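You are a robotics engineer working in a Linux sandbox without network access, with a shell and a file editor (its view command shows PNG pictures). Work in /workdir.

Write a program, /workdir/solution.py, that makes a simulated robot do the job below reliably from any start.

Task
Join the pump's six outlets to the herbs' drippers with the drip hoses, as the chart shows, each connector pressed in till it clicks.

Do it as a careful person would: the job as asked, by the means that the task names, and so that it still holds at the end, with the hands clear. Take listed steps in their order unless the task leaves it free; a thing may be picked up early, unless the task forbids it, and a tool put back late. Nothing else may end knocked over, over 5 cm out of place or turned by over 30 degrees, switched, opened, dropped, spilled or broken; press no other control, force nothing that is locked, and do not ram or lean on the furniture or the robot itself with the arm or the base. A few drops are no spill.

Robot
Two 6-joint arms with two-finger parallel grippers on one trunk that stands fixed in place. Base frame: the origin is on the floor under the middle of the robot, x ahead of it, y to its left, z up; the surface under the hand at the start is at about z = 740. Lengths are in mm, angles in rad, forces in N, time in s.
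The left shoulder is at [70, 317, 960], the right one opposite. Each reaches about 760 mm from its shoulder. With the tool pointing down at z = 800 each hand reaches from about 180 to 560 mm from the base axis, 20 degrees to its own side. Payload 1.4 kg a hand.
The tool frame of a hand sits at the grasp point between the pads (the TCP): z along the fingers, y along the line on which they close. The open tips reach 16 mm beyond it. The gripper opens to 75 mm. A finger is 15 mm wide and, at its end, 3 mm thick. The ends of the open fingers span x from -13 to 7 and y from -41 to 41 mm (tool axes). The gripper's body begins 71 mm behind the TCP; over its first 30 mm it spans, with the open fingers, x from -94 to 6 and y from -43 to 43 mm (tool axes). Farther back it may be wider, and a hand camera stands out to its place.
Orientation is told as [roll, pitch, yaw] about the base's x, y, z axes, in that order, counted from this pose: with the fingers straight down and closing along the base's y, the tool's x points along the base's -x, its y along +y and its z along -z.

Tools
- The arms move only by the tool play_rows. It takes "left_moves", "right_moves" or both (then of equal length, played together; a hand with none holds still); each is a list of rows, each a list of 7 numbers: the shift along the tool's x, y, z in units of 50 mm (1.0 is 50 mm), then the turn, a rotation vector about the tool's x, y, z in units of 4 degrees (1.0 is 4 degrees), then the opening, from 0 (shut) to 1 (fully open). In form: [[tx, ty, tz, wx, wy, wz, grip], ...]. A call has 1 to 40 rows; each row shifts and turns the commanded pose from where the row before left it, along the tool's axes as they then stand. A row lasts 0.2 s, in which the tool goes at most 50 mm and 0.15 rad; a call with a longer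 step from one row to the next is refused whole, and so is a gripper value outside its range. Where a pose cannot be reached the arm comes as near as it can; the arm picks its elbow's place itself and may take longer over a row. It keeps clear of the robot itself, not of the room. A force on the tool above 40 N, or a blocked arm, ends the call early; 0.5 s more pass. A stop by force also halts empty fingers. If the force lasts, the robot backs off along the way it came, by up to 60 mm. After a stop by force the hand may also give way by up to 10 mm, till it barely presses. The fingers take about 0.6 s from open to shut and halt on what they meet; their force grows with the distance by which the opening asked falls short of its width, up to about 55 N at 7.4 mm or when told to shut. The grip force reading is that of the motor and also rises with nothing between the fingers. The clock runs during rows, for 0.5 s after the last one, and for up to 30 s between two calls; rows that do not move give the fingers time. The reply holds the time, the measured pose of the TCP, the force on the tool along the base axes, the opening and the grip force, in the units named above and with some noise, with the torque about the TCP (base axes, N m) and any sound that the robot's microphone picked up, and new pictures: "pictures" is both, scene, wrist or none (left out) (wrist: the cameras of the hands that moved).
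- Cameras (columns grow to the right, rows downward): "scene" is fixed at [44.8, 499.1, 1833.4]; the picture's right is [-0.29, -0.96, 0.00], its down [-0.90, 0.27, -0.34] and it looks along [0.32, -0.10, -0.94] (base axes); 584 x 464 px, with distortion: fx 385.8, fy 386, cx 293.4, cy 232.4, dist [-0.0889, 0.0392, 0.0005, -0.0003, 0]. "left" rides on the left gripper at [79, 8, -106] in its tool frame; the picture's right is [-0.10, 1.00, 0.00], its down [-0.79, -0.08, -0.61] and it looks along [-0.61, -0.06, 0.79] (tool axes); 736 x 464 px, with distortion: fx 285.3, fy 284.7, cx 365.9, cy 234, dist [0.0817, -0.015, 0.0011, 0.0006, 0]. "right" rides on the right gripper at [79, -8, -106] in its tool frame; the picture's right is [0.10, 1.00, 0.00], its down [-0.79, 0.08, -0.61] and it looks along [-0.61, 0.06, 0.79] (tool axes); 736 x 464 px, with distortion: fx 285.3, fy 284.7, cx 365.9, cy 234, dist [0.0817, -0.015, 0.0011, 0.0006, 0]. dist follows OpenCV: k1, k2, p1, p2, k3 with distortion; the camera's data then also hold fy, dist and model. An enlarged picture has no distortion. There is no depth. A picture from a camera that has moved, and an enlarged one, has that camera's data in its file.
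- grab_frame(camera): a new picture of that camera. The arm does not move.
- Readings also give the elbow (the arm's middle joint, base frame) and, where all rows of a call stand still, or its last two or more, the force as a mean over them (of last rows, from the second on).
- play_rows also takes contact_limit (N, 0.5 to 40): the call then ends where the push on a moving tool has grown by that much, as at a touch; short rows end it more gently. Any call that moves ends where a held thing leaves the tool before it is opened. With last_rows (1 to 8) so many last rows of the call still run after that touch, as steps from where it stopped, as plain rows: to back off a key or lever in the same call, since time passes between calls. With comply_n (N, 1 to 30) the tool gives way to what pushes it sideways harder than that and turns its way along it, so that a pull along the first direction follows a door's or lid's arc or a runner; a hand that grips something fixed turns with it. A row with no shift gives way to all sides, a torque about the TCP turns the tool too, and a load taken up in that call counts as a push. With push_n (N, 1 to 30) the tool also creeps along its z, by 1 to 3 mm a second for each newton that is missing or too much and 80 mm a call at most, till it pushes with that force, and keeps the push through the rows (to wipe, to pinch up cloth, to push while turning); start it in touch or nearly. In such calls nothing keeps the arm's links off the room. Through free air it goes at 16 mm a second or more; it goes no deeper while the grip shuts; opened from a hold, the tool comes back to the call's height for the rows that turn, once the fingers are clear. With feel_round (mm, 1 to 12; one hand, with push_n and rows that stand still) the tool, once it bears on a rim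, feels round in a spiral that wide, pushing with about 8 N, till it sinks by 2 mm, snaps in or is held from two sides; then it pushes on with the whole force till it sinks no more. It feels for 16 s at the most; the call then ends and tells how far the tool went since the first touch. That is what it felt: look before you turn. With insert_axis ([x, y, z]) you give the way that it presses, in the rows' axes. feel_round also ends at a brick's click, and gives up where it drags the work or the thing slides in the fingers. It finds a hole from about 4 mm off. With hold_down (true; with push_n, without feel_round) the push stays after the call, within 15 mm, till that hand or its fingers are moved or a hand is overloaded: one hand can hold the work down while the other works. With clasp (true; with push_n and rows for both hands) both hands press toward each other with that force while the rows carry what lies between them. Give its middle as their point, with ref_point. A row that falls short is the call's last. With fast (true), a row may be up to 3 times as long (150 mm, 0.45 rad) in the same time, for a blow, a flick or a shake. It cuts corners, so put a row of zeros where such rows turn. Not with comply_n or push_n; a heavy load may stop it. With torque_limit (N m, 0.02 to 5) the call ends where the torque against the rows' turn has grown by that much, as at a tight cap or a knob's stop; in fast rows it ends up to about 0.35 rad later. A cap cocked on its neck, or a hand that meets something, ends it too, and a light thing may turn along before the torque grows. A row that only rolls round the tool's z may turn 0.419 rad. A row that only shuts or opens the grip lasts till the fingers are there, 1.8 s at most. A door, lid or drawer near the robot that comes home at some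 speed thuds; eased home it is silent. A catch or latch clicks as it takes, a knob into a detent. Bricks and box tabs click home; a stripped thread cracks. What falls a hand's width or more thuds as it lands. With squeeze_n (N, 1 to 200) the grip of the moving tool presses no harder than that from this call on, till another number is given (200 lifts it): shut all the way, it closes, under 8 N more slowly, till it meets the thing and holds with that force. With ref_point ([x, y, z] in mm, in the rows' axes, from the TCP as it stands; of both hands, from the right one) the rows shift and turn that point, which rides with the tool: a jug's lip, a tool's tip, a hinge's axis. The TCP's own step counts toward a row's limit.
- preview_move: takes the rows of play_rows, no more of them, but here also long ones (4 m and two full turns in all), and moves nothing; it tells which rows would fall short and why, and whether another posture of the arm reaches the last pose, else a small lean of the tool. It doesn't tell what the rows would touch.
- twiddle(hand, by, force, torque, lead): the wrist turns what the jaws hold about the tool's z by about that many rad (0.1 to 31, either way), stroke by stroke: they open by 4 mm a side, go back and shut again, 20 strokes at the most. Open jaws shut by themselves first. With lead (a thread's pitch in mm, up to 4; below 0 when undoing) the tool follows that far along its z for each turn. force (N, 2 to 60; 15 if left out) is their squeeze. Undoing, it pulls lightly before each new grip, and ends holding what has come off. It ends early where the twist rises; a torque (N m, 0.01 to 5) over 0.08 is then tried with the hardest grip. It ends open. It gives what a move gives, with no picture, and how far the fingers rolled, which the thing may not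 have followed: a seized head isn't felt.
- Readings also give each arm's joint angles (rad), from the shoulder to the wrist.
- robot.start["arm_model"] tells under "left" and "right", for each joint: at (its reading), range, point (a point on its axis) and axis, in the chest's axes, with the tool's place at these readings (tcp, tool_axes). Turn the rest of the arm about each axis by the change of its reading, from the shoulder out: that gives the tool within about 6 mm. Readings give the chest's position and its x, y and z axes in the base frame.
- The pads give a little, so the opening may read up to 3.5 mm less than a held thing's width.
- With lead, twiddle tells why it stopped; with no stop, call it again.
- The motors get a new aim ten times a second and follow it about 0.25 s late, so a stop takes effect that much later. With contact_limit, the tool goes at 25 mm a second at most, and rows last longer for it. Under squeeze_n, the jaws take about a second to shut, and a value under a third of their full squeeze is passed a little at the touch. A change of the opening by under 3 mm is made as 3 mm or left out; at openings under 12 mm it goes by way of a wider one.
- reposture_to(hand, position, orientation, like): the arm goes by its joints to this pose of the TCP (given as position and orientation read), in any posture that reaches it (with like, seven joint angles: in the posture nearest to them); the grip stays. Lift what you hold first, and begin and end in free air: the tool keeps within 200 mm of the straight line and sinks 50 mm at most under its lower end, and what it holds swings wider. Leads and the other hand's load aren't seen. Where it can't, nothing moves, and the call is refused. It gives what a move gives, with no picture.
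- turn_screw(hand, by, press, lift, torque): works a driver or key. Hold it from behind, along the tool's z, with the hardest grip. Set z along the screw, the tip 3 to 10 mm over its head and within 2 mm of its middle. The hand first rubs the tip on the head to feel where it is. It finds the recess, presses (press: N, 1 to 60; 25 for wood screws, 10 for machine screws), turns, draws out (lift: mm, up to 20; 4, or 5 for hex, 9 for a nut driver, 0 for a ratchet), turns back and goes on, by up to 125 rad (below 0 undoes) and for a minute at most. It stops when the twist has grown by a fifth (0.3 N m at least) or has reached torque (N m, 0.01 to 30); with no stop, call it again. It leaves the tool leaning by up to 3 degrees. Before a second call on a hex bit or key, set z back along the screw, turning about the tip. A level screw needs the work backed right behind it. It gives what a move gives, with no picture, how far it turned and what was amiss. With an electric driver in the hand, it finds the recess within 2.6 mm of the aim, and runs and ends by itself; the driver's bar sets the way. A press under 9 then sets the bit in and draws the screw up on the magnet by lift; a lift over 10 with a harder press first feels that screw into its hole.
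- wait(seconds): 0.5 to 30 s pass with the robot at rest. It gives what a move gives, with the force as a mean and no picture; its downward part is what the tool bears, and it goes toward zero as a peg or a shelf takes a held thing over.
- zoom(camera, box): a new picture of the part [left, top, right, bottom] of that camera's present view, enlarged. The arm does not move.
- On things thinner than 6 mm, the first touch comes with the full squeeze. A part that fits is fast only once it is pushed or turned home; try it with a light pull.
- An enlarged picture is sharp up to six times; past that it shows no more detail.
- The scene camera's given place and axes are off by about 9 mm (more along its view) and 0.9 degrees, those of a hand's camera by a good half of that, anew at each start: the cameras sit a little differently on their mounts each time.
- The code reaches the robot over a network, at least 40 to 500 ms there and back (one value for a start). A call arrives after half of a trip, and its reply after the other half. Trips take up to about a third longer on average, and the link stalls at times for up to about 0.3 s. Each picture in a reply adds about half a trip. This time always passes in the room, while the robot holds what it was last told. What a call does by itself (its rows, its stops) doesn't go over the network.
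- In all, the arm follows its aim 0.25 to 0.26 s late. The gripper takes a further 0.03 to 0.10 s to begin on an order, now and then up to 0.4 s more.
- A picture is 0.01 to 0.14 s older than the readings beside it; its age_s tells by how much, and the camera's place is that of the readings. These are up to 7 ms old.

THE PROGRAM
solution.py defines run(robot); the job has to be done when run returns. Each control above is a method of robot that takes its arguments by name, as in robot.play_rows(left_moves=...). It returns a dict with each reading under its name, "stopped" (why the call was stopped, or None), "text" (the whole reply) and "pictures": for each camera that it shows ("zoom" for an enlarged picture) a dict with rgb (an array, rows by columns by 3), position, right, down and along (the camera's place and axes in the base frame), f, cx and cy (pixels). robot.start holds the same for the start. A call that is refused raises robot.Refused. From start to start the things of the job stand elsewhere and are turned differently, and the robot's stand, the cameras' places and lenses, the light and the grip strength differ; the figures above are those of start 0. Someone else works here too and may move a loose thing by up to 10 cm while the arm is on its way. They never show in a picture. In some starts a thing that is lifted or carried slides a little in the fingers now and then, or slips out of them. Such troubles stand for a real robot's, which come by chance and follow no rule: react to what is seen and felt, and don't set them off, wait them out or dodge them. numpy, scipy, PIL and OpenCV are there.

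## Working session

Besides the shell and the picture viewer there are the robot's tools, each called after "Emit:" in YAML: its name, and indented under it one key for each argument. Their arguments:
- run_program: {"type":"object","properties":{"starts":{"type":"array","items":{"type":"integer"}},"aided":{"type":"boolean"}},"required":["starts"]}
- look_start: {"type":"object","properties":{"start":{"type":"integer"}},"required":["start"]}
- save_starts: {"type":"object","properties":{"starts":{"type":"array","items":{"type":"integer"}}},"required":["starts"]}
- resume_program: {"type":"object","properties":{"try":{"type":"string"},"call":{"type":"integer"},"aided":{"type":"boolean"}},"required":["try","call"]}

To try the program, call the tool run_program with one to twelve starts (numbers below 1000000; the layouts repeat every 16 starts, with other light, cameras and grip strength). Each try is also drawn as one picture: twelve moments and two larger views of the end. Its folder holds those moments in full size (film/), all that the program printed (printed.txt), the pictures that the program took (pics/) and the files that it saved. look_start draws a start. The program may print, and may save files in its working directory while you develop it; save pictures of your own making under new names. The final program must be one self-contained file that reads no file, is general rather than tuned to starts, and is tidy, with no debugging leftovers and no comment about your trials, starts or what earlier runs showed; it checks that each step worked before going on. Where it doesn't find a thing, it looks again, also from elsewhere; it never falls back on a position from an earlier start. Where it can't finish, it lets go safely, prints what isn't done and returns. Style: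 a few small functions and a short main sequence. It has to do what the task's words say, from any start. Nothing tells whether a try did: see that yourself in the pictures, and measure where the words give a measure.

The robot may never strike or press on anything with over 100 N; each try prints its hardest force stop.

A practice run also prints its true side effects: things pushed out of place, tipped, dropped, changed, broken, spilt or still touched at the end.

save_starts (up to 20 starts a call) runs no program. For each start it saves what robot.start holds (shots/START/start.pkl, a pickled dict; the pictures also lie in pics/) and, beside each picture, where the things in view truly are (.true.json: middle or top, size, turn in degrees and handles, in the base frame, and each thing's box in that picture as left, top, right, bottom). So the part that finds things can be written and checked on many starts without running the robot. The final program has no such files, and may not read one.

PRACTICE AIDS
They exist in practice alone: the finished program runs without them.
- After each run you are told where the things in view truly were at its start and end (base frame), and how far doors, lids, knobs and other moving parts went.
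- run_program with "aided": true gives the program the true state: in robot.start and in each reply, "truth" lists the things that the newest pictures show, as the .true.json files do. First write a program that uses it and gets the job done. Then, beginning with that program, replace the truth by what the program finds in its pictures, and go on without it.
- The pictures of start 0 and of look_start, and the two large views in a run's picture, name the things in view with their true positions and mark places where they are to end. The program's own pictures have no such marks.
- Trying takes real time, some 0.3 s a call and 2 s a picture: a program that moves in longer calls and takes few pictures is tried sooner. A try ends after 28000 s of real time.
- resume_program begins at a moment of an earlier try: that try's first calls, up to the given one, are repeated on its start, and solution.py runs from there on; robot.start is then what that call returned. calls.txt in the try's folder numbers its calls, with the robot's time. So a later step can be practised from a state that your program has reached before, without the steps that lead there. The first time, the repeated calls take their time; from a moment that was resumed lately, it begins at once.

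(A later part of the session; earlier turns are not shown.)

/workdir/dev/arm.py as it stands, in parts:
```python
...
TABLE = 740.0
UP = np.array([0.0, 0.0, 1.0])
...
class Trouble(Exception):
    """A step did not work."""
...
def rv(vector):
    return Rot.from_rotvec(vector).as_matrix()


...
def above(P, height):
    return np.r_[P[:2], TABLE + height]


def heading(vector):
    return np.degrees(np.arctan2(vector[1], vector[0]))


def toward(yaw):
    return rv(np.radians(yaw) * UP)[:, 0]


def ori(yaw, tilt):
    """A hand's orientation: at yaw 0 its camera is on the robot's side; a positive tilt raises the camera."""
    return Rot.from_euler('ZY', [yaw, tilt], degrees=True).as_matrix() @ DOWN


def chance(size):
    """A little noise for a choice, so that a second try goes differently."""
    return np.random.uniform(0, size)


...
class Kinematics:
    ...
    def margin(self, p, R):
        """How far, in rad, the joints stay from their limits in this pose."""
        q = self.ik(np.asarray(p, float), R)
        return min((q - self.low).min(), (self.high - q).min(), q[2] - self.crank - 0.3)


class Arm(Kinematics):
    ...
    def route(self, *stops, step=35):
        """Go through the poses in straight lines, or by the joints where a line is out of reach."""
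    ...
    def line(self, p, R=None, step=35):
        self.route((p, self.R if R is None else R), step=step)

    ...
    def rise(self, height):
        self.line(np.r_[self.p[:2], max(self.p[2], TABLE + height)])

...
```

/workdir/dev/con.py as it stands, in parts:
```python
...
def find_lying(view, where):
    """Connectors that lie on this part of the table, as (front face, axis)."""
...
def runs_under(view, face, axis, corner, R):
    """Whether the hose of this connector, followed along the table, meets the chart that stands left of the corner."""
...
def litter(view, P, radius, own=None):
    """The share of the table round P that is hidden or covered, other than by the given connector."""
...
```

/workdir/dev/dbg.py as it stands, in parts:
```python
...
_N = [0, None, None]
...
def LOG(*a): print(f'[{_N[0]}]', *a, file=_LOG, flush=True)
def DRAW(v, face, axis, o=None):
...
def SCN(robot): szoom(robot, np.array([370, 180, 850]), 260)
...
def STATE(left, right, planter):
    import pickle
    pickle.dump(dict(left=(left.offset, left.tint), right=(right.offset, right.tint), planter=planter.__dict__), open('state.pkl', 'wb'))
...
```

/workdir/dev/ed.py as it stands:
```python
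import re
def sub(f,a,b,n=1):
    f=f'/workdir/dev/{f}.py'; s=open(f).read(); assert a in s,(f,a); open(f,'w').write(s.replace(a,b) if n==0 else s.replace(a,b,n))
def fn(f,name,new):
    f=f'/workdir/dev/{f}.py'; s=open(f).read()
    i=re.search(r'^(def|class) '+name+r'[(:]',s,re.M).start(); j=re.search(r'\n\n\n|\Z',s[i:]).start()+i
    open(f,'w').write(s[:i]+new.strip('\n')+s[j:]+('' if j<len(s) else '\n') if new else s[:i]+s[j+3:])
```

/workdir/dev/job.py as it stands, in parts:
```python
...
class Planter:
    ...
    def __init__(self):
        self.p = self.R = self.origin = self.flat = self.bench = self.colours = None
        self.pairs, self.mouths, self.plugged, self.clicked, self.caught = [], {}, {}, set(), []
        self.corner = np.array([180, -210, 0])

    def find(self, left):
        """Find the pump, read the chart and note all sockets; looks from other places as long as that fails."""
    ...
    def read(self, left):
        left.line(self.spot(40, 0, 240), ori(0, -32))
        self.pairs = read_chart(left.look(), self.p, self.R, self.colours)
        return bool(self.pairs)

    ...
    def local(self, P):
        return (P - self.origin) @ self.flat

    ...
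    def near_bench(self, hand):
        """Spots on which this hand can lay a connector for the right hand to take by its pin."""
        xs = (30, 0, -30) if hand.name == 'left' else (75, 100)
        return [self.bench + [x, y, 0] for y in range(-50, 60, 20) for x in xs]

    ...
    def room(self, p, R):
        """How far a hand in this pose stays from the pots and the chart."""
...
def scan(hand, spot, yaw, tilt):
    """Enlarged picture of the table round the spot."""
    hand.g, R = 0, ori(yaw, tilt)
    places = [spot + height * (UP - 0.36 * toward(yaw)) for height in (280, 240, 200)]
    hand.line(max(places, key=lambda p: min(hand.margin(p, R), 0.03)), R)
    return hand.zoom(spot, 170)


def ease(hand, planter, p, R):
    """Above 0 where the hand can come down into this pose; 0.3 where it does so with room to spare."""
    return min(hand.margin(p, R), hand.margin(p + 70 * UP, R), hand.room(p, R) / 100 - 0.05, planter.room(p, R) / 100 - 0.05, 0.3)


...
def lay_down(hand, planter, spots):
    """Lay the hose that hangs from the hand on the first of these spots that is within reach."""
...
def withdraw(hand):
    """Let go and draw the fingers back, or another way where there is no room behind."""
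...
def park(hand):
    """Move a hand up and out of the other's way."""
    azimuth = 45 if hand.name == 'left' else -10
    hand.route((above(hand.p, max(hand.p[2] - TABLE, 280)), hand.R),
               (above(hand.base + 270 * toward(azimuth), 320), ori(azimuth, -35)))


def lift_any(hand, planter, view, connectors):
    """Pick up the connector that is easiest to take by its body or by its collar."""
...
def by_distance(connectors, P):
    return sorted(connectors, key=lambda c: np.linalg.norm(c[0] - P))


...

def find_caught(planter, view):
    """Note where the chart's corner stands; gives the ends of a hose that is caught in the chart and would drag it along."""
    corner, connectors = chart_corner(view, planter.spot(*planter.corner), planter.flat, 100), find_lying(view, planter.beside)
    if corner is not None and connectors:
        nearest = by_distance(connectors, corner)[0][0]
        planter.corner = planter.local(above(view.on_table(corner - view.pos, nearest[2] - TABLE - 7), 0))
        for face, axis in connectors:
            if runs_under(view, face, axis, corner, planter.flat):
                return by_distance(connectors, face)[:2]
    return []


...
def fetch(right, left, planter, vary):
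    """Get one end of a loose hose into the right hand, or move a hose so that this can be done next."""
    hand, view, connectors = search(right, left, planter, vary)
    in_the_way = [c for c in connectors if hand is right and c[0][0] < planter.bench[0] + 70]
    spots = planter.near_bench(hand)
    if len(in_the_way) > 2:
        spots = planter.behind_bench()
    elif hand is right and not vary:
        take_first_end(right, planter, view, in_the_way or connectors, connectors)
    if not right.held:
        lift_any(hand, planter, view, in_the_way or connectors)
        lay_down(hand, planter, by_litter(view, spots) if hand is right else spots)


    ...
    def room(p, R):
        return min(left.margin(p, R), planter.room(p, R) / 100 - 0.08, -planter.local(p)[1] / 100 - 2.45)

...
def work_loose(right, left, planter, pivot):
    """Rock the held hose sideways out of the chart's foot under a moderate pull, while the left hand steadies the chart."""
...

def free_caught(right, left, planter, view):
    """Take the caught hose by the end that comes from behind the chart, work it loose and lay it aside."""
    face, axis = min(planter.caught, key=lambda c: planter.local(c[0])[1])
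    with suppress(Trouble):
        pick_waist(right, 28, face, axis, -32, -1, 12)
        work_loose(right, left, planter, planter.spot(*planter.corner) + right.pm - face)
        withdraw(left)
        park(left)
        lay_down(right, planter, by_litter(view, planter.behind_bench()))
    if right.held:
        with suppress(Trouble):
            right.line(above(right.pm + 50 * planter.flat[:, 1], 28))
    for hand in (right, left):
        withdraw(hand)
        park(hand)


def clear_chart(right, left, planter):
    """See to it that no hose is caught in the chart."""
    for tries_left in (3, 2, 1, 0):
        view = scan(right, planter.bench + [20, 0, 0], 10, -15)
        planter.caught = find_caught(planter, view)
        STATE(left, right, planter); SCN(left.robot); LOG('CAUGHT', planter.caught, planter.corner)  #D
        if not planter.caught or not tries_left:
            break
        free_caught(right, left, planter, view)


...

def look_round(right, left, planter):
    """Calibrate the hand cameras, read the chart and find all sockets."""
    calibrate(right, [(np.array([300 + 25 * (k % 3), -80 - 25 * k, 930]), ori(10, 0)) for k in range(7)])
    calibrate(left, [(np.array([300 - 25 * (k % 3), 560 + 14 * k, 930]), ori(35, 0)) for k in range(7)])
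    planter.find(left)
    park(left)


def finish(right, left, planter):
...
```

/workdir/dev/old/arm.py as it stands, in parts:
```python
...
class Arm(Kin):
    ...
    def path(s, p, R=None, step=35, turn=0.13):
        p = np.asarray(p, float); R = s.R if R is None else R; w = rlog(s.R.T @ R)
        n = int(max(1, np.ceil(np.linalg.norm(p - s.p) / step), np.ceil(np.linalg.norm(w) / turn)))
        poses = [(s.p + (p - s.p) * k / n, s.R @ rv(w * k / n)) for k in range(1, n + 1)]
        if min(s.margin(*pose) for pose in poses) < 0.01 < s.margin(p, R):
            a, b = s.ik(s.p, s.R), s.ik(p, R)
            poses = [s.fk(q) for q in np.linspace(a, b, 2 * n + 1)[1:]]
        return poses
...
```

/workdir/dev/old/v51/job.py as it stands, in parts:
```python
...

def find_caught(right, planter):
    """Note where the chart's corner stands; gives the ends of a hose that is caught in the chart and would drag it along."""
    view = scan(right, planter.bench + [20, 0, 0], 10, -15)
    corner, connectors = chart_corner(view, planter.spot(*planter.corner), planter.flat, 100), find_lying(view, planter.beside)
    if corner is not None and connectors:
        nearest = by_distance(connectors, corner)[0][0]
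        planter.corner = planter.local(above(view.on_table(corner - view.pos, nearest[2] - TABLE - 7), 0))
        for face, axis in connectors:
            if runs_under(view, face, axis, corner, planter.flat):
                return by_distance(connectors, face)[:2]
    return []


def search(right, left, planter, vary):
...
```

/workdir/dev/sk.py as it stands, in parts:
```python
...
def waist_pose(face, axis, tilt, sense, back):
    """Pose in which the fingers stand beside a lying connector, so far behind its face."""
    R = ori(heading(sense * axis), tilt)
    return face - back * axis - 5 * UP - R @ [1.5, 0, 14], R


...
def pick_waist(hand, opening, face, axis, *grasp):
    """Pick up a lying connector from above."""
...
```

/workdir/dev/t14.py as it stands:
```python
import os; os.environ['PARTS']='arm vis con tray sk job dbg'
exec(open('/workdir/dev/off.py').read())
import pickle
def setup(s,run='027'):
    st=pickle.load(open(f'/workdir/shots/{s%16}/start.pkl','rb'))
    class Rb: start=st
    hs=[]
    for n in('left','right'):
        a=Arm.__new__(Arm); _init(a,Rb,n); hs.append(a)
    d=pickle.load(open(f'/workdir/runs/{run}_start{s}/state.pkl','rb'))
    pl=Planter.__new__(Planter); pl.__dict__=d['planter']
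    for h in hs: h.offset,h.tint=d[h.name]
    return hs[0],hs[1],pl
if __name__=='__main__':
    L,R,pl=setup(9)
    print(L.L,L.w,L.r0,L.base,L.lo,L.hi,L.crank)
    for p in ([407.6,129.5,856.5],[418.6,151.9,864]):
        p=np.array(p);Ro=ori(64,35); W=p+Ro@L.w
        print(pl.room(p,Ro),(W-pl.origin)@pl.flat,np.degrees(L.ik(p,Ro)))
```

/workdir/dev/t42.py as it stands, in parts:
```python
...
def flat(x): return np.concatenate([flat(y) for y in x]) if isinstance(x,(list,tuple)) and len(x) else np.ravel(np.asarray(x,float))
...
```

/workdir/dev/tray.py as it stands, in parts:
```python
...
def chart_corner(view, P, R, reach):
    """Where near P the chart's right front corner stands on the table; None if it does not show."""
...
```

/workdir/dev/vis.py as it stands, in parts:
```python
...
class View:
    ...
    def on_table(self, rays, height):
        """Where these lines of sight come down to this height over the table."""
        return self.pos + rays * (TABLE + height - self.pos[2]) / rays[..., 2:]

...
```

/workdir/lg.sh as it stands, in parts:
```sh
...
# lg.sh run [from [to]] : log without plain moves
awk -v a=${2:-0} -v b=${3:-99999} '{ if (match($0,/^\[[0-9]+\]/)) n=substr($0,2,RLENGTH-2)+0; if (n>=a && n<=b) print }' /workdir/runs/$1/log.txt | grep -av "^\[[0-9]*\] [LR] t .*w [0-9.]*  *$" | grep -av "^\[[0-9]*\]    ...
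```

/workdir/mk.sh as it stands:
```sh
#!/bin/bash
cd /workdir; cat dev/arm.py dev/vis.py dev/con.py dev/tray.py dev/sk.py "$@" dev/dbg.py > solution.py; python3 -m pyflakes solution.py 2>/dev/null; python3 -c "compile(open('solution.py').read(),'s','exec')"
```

View /workdir/tmp/m.jpg

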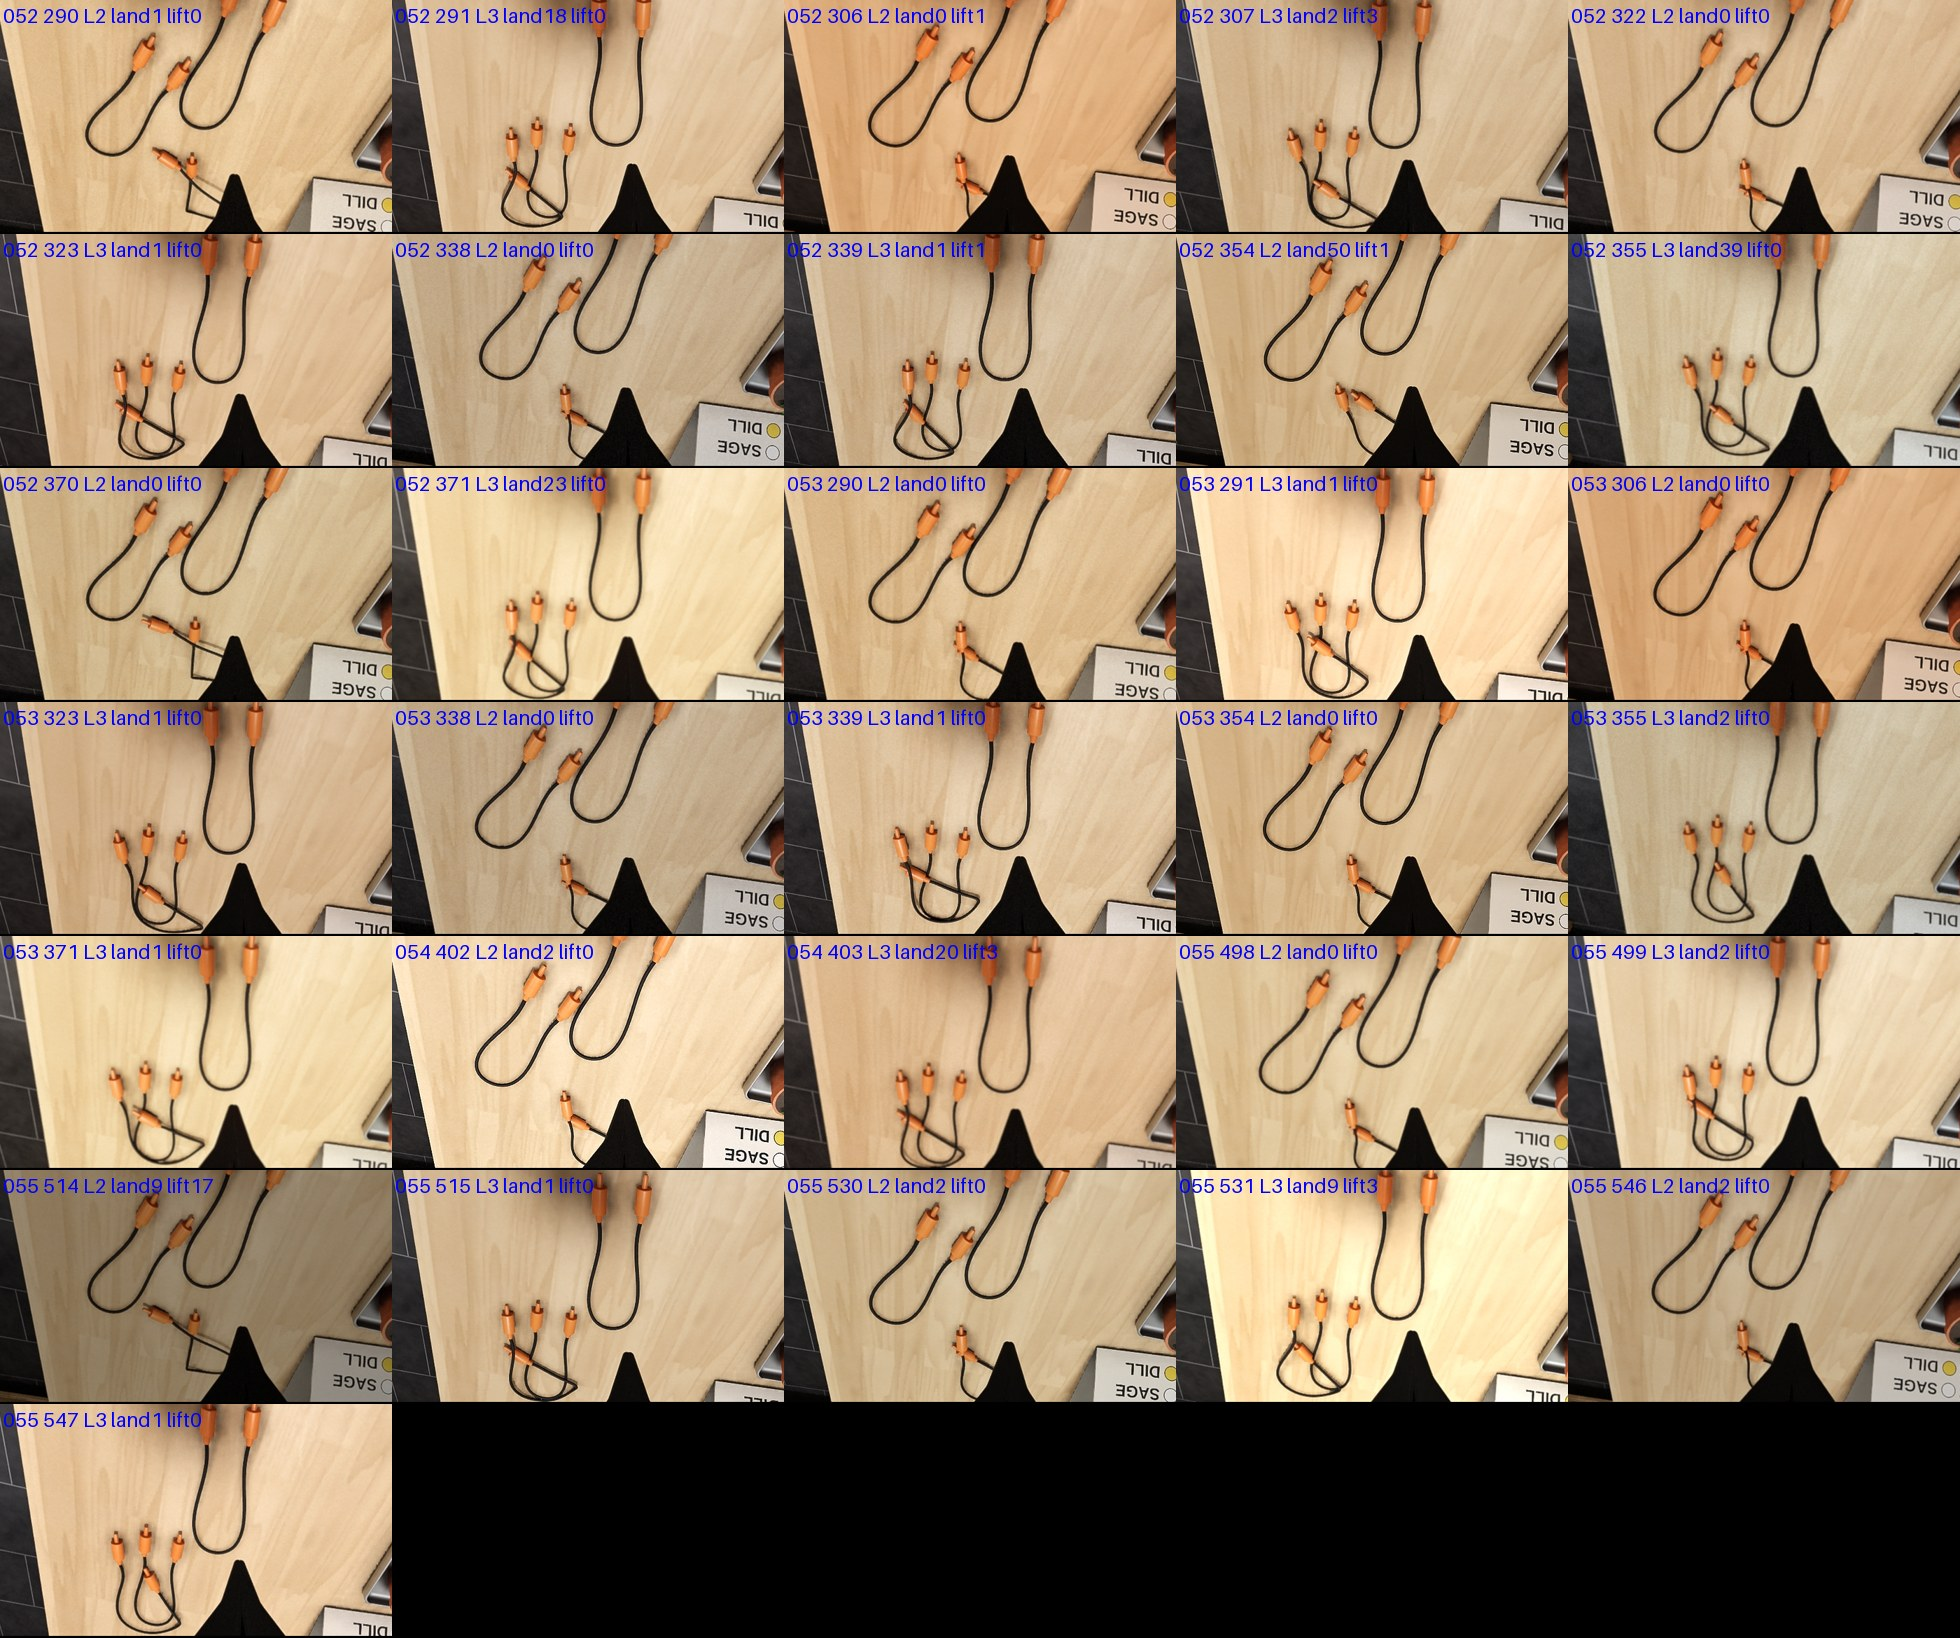

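```bash
cd /workdir; mkdir -p dev/old/v55; cp dev/{arm,vis,con,tray,sk,job}.py dev/old/v55/
cat > tmp/p61.py <<'E'
import sys; sys.path.insert(0,'/workdir/dev')
from ed import *
sub('job',"        self.corner = np.array([180, -210, 0])\n","        self.corner, self.tugs = np.array([180, -210, 0]), 0\n")
fn('job','find_caught','''
def find_caught(right, planter):
    """Note where the chart's corner stands, and the ends of a hose that is caught in the chart and would drag it along."""
    view, planter.caught = scan(right, planter.bench + [20, 0, 0], 10, -15), []
    corner, connectors = chart_corner(view, planter.spot(*planter.corner), planter.flat, 100), find_lying(view, planter.beside)
    if corner is not None and connectors:
        nearest = by_distance(connectors, corner)[0][0]
        planter.corner = planter.local(above(view.on_table(corner - view.pos, nearest[2] - TABLE - 7), 0))
        for face, axis in connectors:
            if runs_under(view, face, axis, corner, planter.flat) and not planter.caught:
                planter.caught = by_distance(connectors, face)[:2]
    STATE(right.other, right, planter); LOG('CAUGHT', planter.caught, planter.corner)  #D
''')
fn('job','search','''
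def search(hand, planter, vary):
    """Look for loose connectors on this hand's side of the planter; gives the last picture and those that it shows."""
    sides = {'right': [(planter.bench + [x, 0, 0], 10, tilt) for x, tilt in ((20, -15), (160, -15), (-30, -4))],
             'left': [(planter.spot(110, 430, 0), 50, -15), (planter.spot(30, 380, 0), 50, -4)]}
    park(hand.other)
    for spot, yaw, tilt in sides[hand.name]:
        view = scan(hand, spot, yaw + vary * (chance(40) - 20), tilt)
        connectors = [c for c in find_lying(view, planter.beside)
                      if all(np.linalg.norm(c[0] - end) > 28 for end, _ in planter.caught)]
        for c in connectors: LOG('lying', c, litter(view, c[0] + 16 * c[1], 13, c)); DRAW(view, *c)  #D
        if connectors:
            break
    return view, connectors
''')
sub('job','''    hand, view, connectors = search(right, left, planter, vary)
''','''    for hand in (right, left):
        view, connectors = search(hand, planter, vary)
        if connectors:
            break
        if planter.caught and planter.tugs < 3:
            free_caught(right, left, planter)
            return
    else:
        raise Trouble('no loose hose is to be seen')
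''')
fn('job','free_caught','''
def stretch(right, left, planter):
    """Pull the hose taut between the two hands, in line with both of its connectors."""
    def pose(hand, way, distance):
        turn = rv(np.radians(way - heading(np.sign(distance) * hand.R @ hand.held[1])) * UP)
        return above(planter.bench + distance * toward(way), 55), turn @ hand.R
    way = max(range(30, 111, 10), key=lambda way: min(ease(hand, planter, *pose(hand, way, distance))
                                                      for hand, distance in ((left, 100), (right, -130), (right, -270))))
    LOG('stretch', way, left.held)  #D
    right.line(*pose(right, way, -130), step=20)
    left.line(*pose(left, way, 100), step=20)
    for distance in range(170, 300, 10):
        right.line(*pose(right, way, -distance))
        if right.force @ toward(way) > 14:
            break
    SCN(left.robot)  #D
    right.line(*pose(right, way, -170))


def straighten(right, left, planter):
    """Take the kink out of the hose that the right hand holds, and lay it on the bench."""
    spot, R = planter.bench + [0, 40, 0], ori(70, -32)
    right.rise(300)
    right.route(*((above(spot - drag * toward(70), height), R) for drag, height in ((0, 300), (40, 130), (200, 35))), step=20)
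    view = scan(left, spot, -40, -15)
    ends = [c for c in find_lying(view, planter.beside) if np.linalg.norm(c[0] - right.p) > 100]
    for c in ends: LOG('lying', c); DRAW(view, *c)  #D
    if len(ends) == 1:
        lift_any(left, planter, view, ends)
        stretch(right, left, planter)
        withdraw(left)
    park(left)
    lay_down(right, planter, planter.near_bench(right))


def free_caught(right, left, planter):
    """Take the caught hose by the end that comes from behind the chart, work it loose and straighten it."""
    face, axis = min(planter.caught, key=lambda c: planter.local(c[0])[1])
    planter.tugs += 1
    with suppress(Trouble):
        pick_waist(right, 28, face, axis, -32, -1, 12)
        work_loose(right, left, planter, planter.spot(*planter.corner) + right.pm - face)
        planter.caught = []
    if planter.caught:
        with suppress(Trouble):
            if right.held:
                right.line(above(right.pm + 50 * planter.flat[:, 1], 28))
        withdraw(right)
    withdraw(left)
    park(left)
    if planter.caught:
        find_caught(right, planter)
    else:
        LOG('FREED')  #D
        straighten(right, left, planter)
''')
fn('job','clear_chart','')
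sub('job','''                look_round(right, left, planter)
                clear_chart(right, left, planter)
''','''                look_round(right, left, planter)
''')
sub('job','''    planter.find(left)
    park(left)
''','''    planter.find(left)
    park(left)
    find_caught(right, planter)
''')
sub('job','"""Calibrate the hand cameras, read the chart and find all sockets."""','"""Calibrate the hand cameras, read the chart, find all sockets and see whether a hose is caught."""')
E
python3 tmp/p61.py; ./mk.sh dev/job.py
cat > dev/t58.py <<'E'
exec(open('/workdir/dev/t14.py').read().split("if __name__")[0])
for s in (514,531):
    L,R,pl=setup(s,'055'); print('bench',pl.bench)
    spot=pl.bench+[0,40,0]
    print('drag',[ (round(R.margin(above(spot-d*toward(70),h),ori(70,-32)),2), round(R.room(above(spot-d*toward(70),h),ori(70,-32)))) for d,h in((0,300),(40,130),(200,35))])
    Rr=ori(-40,-15); print('scan',[round(L.margin(spot+h*(UP-.36*toward(-40)),Rr),2) for h in(280,240,200)])
    for way in range(30,111,10):
        P=lambda d:above(pl.bench+d*toward(way),55)
        print(way,'R',[round(ease(R,pl,P(d),ori(way,-32)),2) for d in(-130,-200,-270)],'L+',[round(ease(L,pl,P(100),ori(way,t)),2) for t in(-45,-30,-10,10,25)],'L-',[round(ease(L,pl,P(100),ori(way-180,t)),2) for t in(-45,-30,-10,10,25)])
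    for hd in range(-180,180,30):
        f=above(spot,7); a=toward(hd)
        print(hd,max((round(ease(L,pl,*waist_pose(f,a,t,se,12)),2),t,se) for t in(-45,-30,-10,10,25) for se in(1,-1)),end='; ')
    print()
E
python3 dev/t58.py 2>&1 | sed 's/np.float64//g' | tail -40
```

```text
bench [330.   -70.75 740.  ]
drag [((0.52), 179), ((0.84), 81), ((0.27), 27)]
scan [(0.29), (0.44), (0.59)]
30 R [(-0.47), (-0.47), (-0.47)] L+ [0.3, 0.3, 0.3, (0.0), (-0.3)] L- [(-0.45), (-0.17), (0.2), 0.3, 0.3]
40 R [(-0.47), (-0.73), (-0.47)] L+ [0.3, 0.3, 0.3, (0.21), (0.1)] L- [(-0.11), (0.13), 0.3, 0.3, 0.3]
50 R [(-0.27), (-0.47), (-0.47)] L+ [(0.17), 0.3, (0.26), (0.02), (-0.06)] L- [(0.13), 0.3, 0.3, 0.3, 0.3]
60 R [(0.11), (-0.24), (-0.43)] L+ [(-0.04), (0.14), (0.26), (-0.06), (-0.2)] L- [(-0.27), (0.01), 0.3, 0.3, (0.21)]
70 R [0.3, (0.22), (-0.02)] L+ [(-0.24), (-0.06), (0.13), (-0.06), (-0.28)] L- [(-0.39), (-0.02), 0.3, 0.3, (0.12)]
80 R [0.3, 0.3, (0.24)] L+ [(-0.43), (-0.26), (-0.07), (-0.06), (-0.28)] L- [(-0.39), (-0.02), 0.3, 0.3, (0.04)]
90 R [0.3, 0.3, (0.11)] L+ [(-0.59), (-0.44), (-0.28), (-0.15), (-0.27)] L- [(-0.32), (0.05), 0.3, (0.3), (-0.02)]
100 R [0.3, (0.22), (-0.01)] L+ [(-0.74), (-0.63), (-0.49), (-0.39), (-0.35)] L- [(-0.22), (0.15), 0.3, (0.29), (-0.07)]
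110 R [(0.29), (0.06), (-0.12)] L+ [(-0.88), (-0.8), (-0.72), (-0.65), (-0.62)] L- [(0.11), 0.3, 0.3, (0.28), (-0.1)]
-180 (0.3, -10, -1); -150 (0.3, 25, -1); -120 (0.3, 10, 1); -90 ((0.3), -10, 1); -60 (0.3, -10, 1); -30 (0.3, -10, 1); 0 (0.3, 10, 1); 30 (0.3, 25, 1); 60 (0.3, 25, 1); 90 (0.3, -10, -1); 120 (0.3, -10, -1); 150 (0.3, -10, -1); 
bench [ 370.   -108.43  740.  ]
drag [((0.46), 197), ((0.91), 121), ((0.45), 62)]
scan [(0.23), (0.37), (0.51)]
30 R [(-0.46), (-0.61), (-0.47)] L+ [(0.21), (-0.09), (-0.3), (-0.3), (-0.3)] L- [(-0.42), (-0.3), (-0.3), (-0.07), (0.2)]
40 R [(-0.2), (-0.47), (-0.47)] L+ [(0.01), (-0.03), (-0.3), (-0.3), (-0.3)] L- [(-0.31), (-0.3), (-0.3), (0.01), (0.06)]
50 R [(0.13), (-0.32), (-0.43)] L+ [(-0.3), (0.02), (0.14), (0.09), (0.02)] L- [(-0.05), (0.09), (0.14), (0.06), (-0.18)]
60 R [0.3, (0.16), (-0.09)] L+ [(-0.38), (-0.06), (0.21), (-0.06), (-0.15)] L- [(-0.18), (-0.02), (0.28), (0.09), (-0.3)]
70 R [0.3, 0.3, 0.3] L+ [(-0.5), (-0.12), (0.12), (-0.02), (-0.26)] L- [(-0.38), (-0.02), 0.3, (0.08), (-0.3)]
80 R [0.3, 0.3, (0.16)] L+ [(-0.6), (-0.24), (-0.07), (-0.01), (-0.23)] L- [(-0.38), (-0.01), 0.3, (0.07), (-0.31)]
90 R [0.3, (0.27), (0.03)] L+ [(-0.67), (-0.43), (-0.28), (-0.17), (-0.24)] L- [(-0.28), (0.1), 0.3, (0.06), (-0.35)]
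100 R [0.3, (0.1), (-0.09)] L+ [(-0.72), (-0.61), (-0.49), (-0.4), (-0.37)] L- [(-0.11), (0.24), 0.3, (0.05), (-0.39)]
110 R [(0.15), (-0.04), (-0.2)] L+ [(-0.86), (-0.79), (-0.7), (-0.64), (-0.63)] L- [(0.28), 0.3, 0.3, (0.05), (-0.41)]
-180 (0.3, -10, -1); -150 (0.3, 25, 1); -120 (0.3, -10, 1); -90 ((0.29), -10, 1); -60 (0.3, -10, 1); -30 (0.3, -10, 1); 0 (0.3, -10, 1); 30 (0.3, 25, -1); 60 (0.3, 25, 1); 90 (0.3, -10, -1); 120 (0.3, -10, -1); 150 (0.3, -10, -1); 
```

```bash
cd /workdir; cat > tmp/p62.py <<'E'
import sys; sys.path.insert(0,'/workdir/dev')
from ed import *
fn('job','stretch','''
def stretch(right, left, middle, yaw):
    """Pull the hose taut between the two hands, in line with both of its connectors."""
    def place(distance):
        return above(middle + distance * toward(yaw), 55)
    right.line(place(-120), step=20)
    left.line(place(110), ori(yaw if left.held[1][0] < 0 else yaw - 180, -10), step=20)
    for distance in range(150, 290, 10):
        right.line(place(-distance))
        if right.force @ toward(yaw) > 14:
            break
    SCN(left.robot)  #D
    right.line(place(-160))
''')
sub('job','''    spot, R = planter.bench + [0, 40, 0], ori(70, -32)
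    right.rise(300)
    right.route(*((above(spot - drag * toward(70), height), R) for drag, height in ((0, 300), (40, 130), (200, 35))), step=20)
    view = scan(left, spot, -40, -15)
''','''    middle, yaw = planter.bench, 73
    way = (40, 300), (0, 130), (-150, 35)
    right.rise(300)
    right.route(*((above(middle + drag * toward(yaw), height), ori(yaw, -32)) for drag, height in way), step=20)
    view = scan(left, middle, -40, -15)
''')
sub('job','stretch(right, left, planter)\n        withdraw','stretch(right, left, middle, yaw)\n        withdraw')
E
python3 tmp/p62.py
cat > tmp/e.py <<'E'


class _Done(BaseException): pass
_advance = advance
def advance(right, left, planter, *a):
    if _N[0] > 950: LOG('GIVEUP'); raise _Done
    if len(planter.plugged) >= 6: raise _Done
    _advance(right, left, planter, *a)
_run0 = run
def run(robot):
    try: _run0(robot)
    except _Done: print('cut short')
E
./mk.sh dev/job.py tmp/e.py
cat > dev/t58.py <<'E'
exec(open('/workdir/dev/t14.py').read().split("if __name__")[0])
for s in (514,531,501,504,508,509):
    L,R,pl=setup(s,'055'); print('bench',pl.bench)
    way=73;P=lambda d,h=55:above(pl.bench+d*toward(way),h)
    print('drag',[round(ease(R,pl,P(d,h),ori(way,-32)),2) for d,h in((40,300),(0,130),(-150,35))],'R',[round(ease(R,pl,P(d),ori(way,-32)),2) for d in(-120,-200,-250,-280)],'L',[round(ease(L,pl,P(110),ori(y,-10)),2) for y in(way,way-180)])
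E
python3 dev/t58.py 2>&1 | sed 's/np.float64//g' | tail -40; sed -n '/^def work_loose/,/^def recover/p' dev/job.py
```

```text
bench [330.   -70.75 740.  ]
drag [(0.16), 0.3, 0.3] R [0.3, 0.3, (0.18), (0.1)] L [(0.09), 0.3]
bench [ 370.   -108.43  740.  ]
drag [(0.08), 0.3, 0.3] R [0.3, 0.3, 0.3, (0.22)] L [(0.08), 0.3]
bench [344.82 -68.34 740.  ]
drag [(0.13), 0.3, 0.3] R [0.3, 0.3, 0.3, (0.24)] L [(0.12), 0.3]
bench [330.   -50.85 740.  ]
drag [(0.15), 0.3, 0.3] R [0.3, 0.3, (0.18), (0.1)] L [(0.13), 0.3]
bench [ 370.   -120.61  740.  ]
drag [(0.08), 0.3, 0.3] R [0.3, 0.3, 0.3, (0.17)] L [(0.06), 0.3]
bench [341.5 -59.4 740. ]
drag [(0.13), 0.3, 0.3] R [0.3, 0.3, (0.3), (0.21)] L [(0.13), 0.3]
def work_loose(right, left, planter, pivot):
    """Rock the held hose sideways out of the chart's foot under a moderate pull, while the left hand steadies the chart."""
    def pose(swing):
        return above(pivot + length * toward(heading(planter.flat[:, 0]) - 90 + swing), 35), ori(80, -45)
    length = 180
    right.line(*pose(0), step=20)
    rest = approach_chart(left, planter)
    for length in range(190, 370, 10):
        right.line(*pose(0))
        view, corner = watch_chart(left, planter, rest, 30)
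        if np.linalg.norm(corner - rest) > 3:
            break
    else:
        return
    steady_chart(left, planter, view, corner)
    SCN(left.robot)  #D
    for _ in range(80):
        lag = (right.pm - right.p) @ planter.flat[:, 1]
        LOG('loose', length, lag, right.force); left.zoom(corner, 70)  #D
        if length > 345 and lag < 4:
            return
        length += np.clip(1.5 * (22 - lag), -10, 25)
        right.route(*map(pose, (0, -10, -20, -10, 0, 8, 0) if lag > 12 else (0,)), step=20)
    raise Trouble('a hose does not come out of the chart')


def stretch(right, left, middle, yaw):
    """Pull the hose taut between the two hands, in line with both of its connectors."""
    def place(distance):
        return above(middle + distance * toward(yaw), 55)
    right.line(place(-120), step=20)
    left.line(place(110), ori(yaw if left.held[1][0] < 0 else yaw - 180, -10), step=20)
    for distance in range(150, 290, 10):
        right.line(place(-distance))
        if right.force @ toward(yaw) > 14:
            break
    SCN(left.robot)  #D
    right.line(place(-160))


def straighten(right, left, planter):
    """Take the kink out of the hose that the right hand holds, and lay it on the bench."""
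    middle, yaw = planter.bench, 73
    way = (40, 300), (0, 130), (-150, 35)
    right.rise(300)
    right.route(*((above(middle + drag * toward(yaw), height), ori(yaw, -32)) for drag, height in way), step=20)
    view = scan(left, middle, -40, -15)
    ends = [c for c in find_lying(view, planter.beside) if np.linalg.norm(c[0] - right.p) > 100]
    for c in ends: LOG('lying', c); DRAW(view, *c)  #D
    if len(ends) == 1:
        lift_any(left, planter, view, ends)
        stretch(right, left, middle, yaw)
        withdraw(left)
    park(left)
    lay_down(right, planter, planter.near_bench(right))


def free_caught(right, left, planter):
    """Take the caught hose by the end that comes from behind the chart, work it loose and straighten it."""
    face, axis = min(planter.caught, key=lambda c: planter.local(c[0])[1])
    planter.tugs += 1
    with suppress(Trouble):
        pick_waist(right, 28, face, axis, -32, -1, 12)
        work_loose(right, left, planter, planter.spot(*planter.corner) + right.pm - face)
        planter.caught = []
    if planter.caught:
        with suppress(Trouble):
            if right.held:
                right.line(above(right.pm + 50 * planter.flat[:, 1], 28))
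        withdraw(right)
    withdraw(left)
    park(left)
    if planter.caught:
        find_caught(right, planter)
    else:
        LOG('FREED')  #D
        straighten(right, left, planter)


def recover(right, left, planter, tethered, afresh):
```

```bash
cd /workdir; python3 - <<'E'
import sys; sys.path.insert(0,'/workdir/dev')
from ed import *
sub('job',"    right.line(place(-120), step=20)\n","")
sub('job',"for distance in range(150, 290, 10):","for distance in range(170, 290, 10):")
sub('job',"    right.line(place(-160))\n","    right.line(place(-170))\n")
E
./mk.sh dev/job.py tmp/e.py
```

```text
(no output)
```

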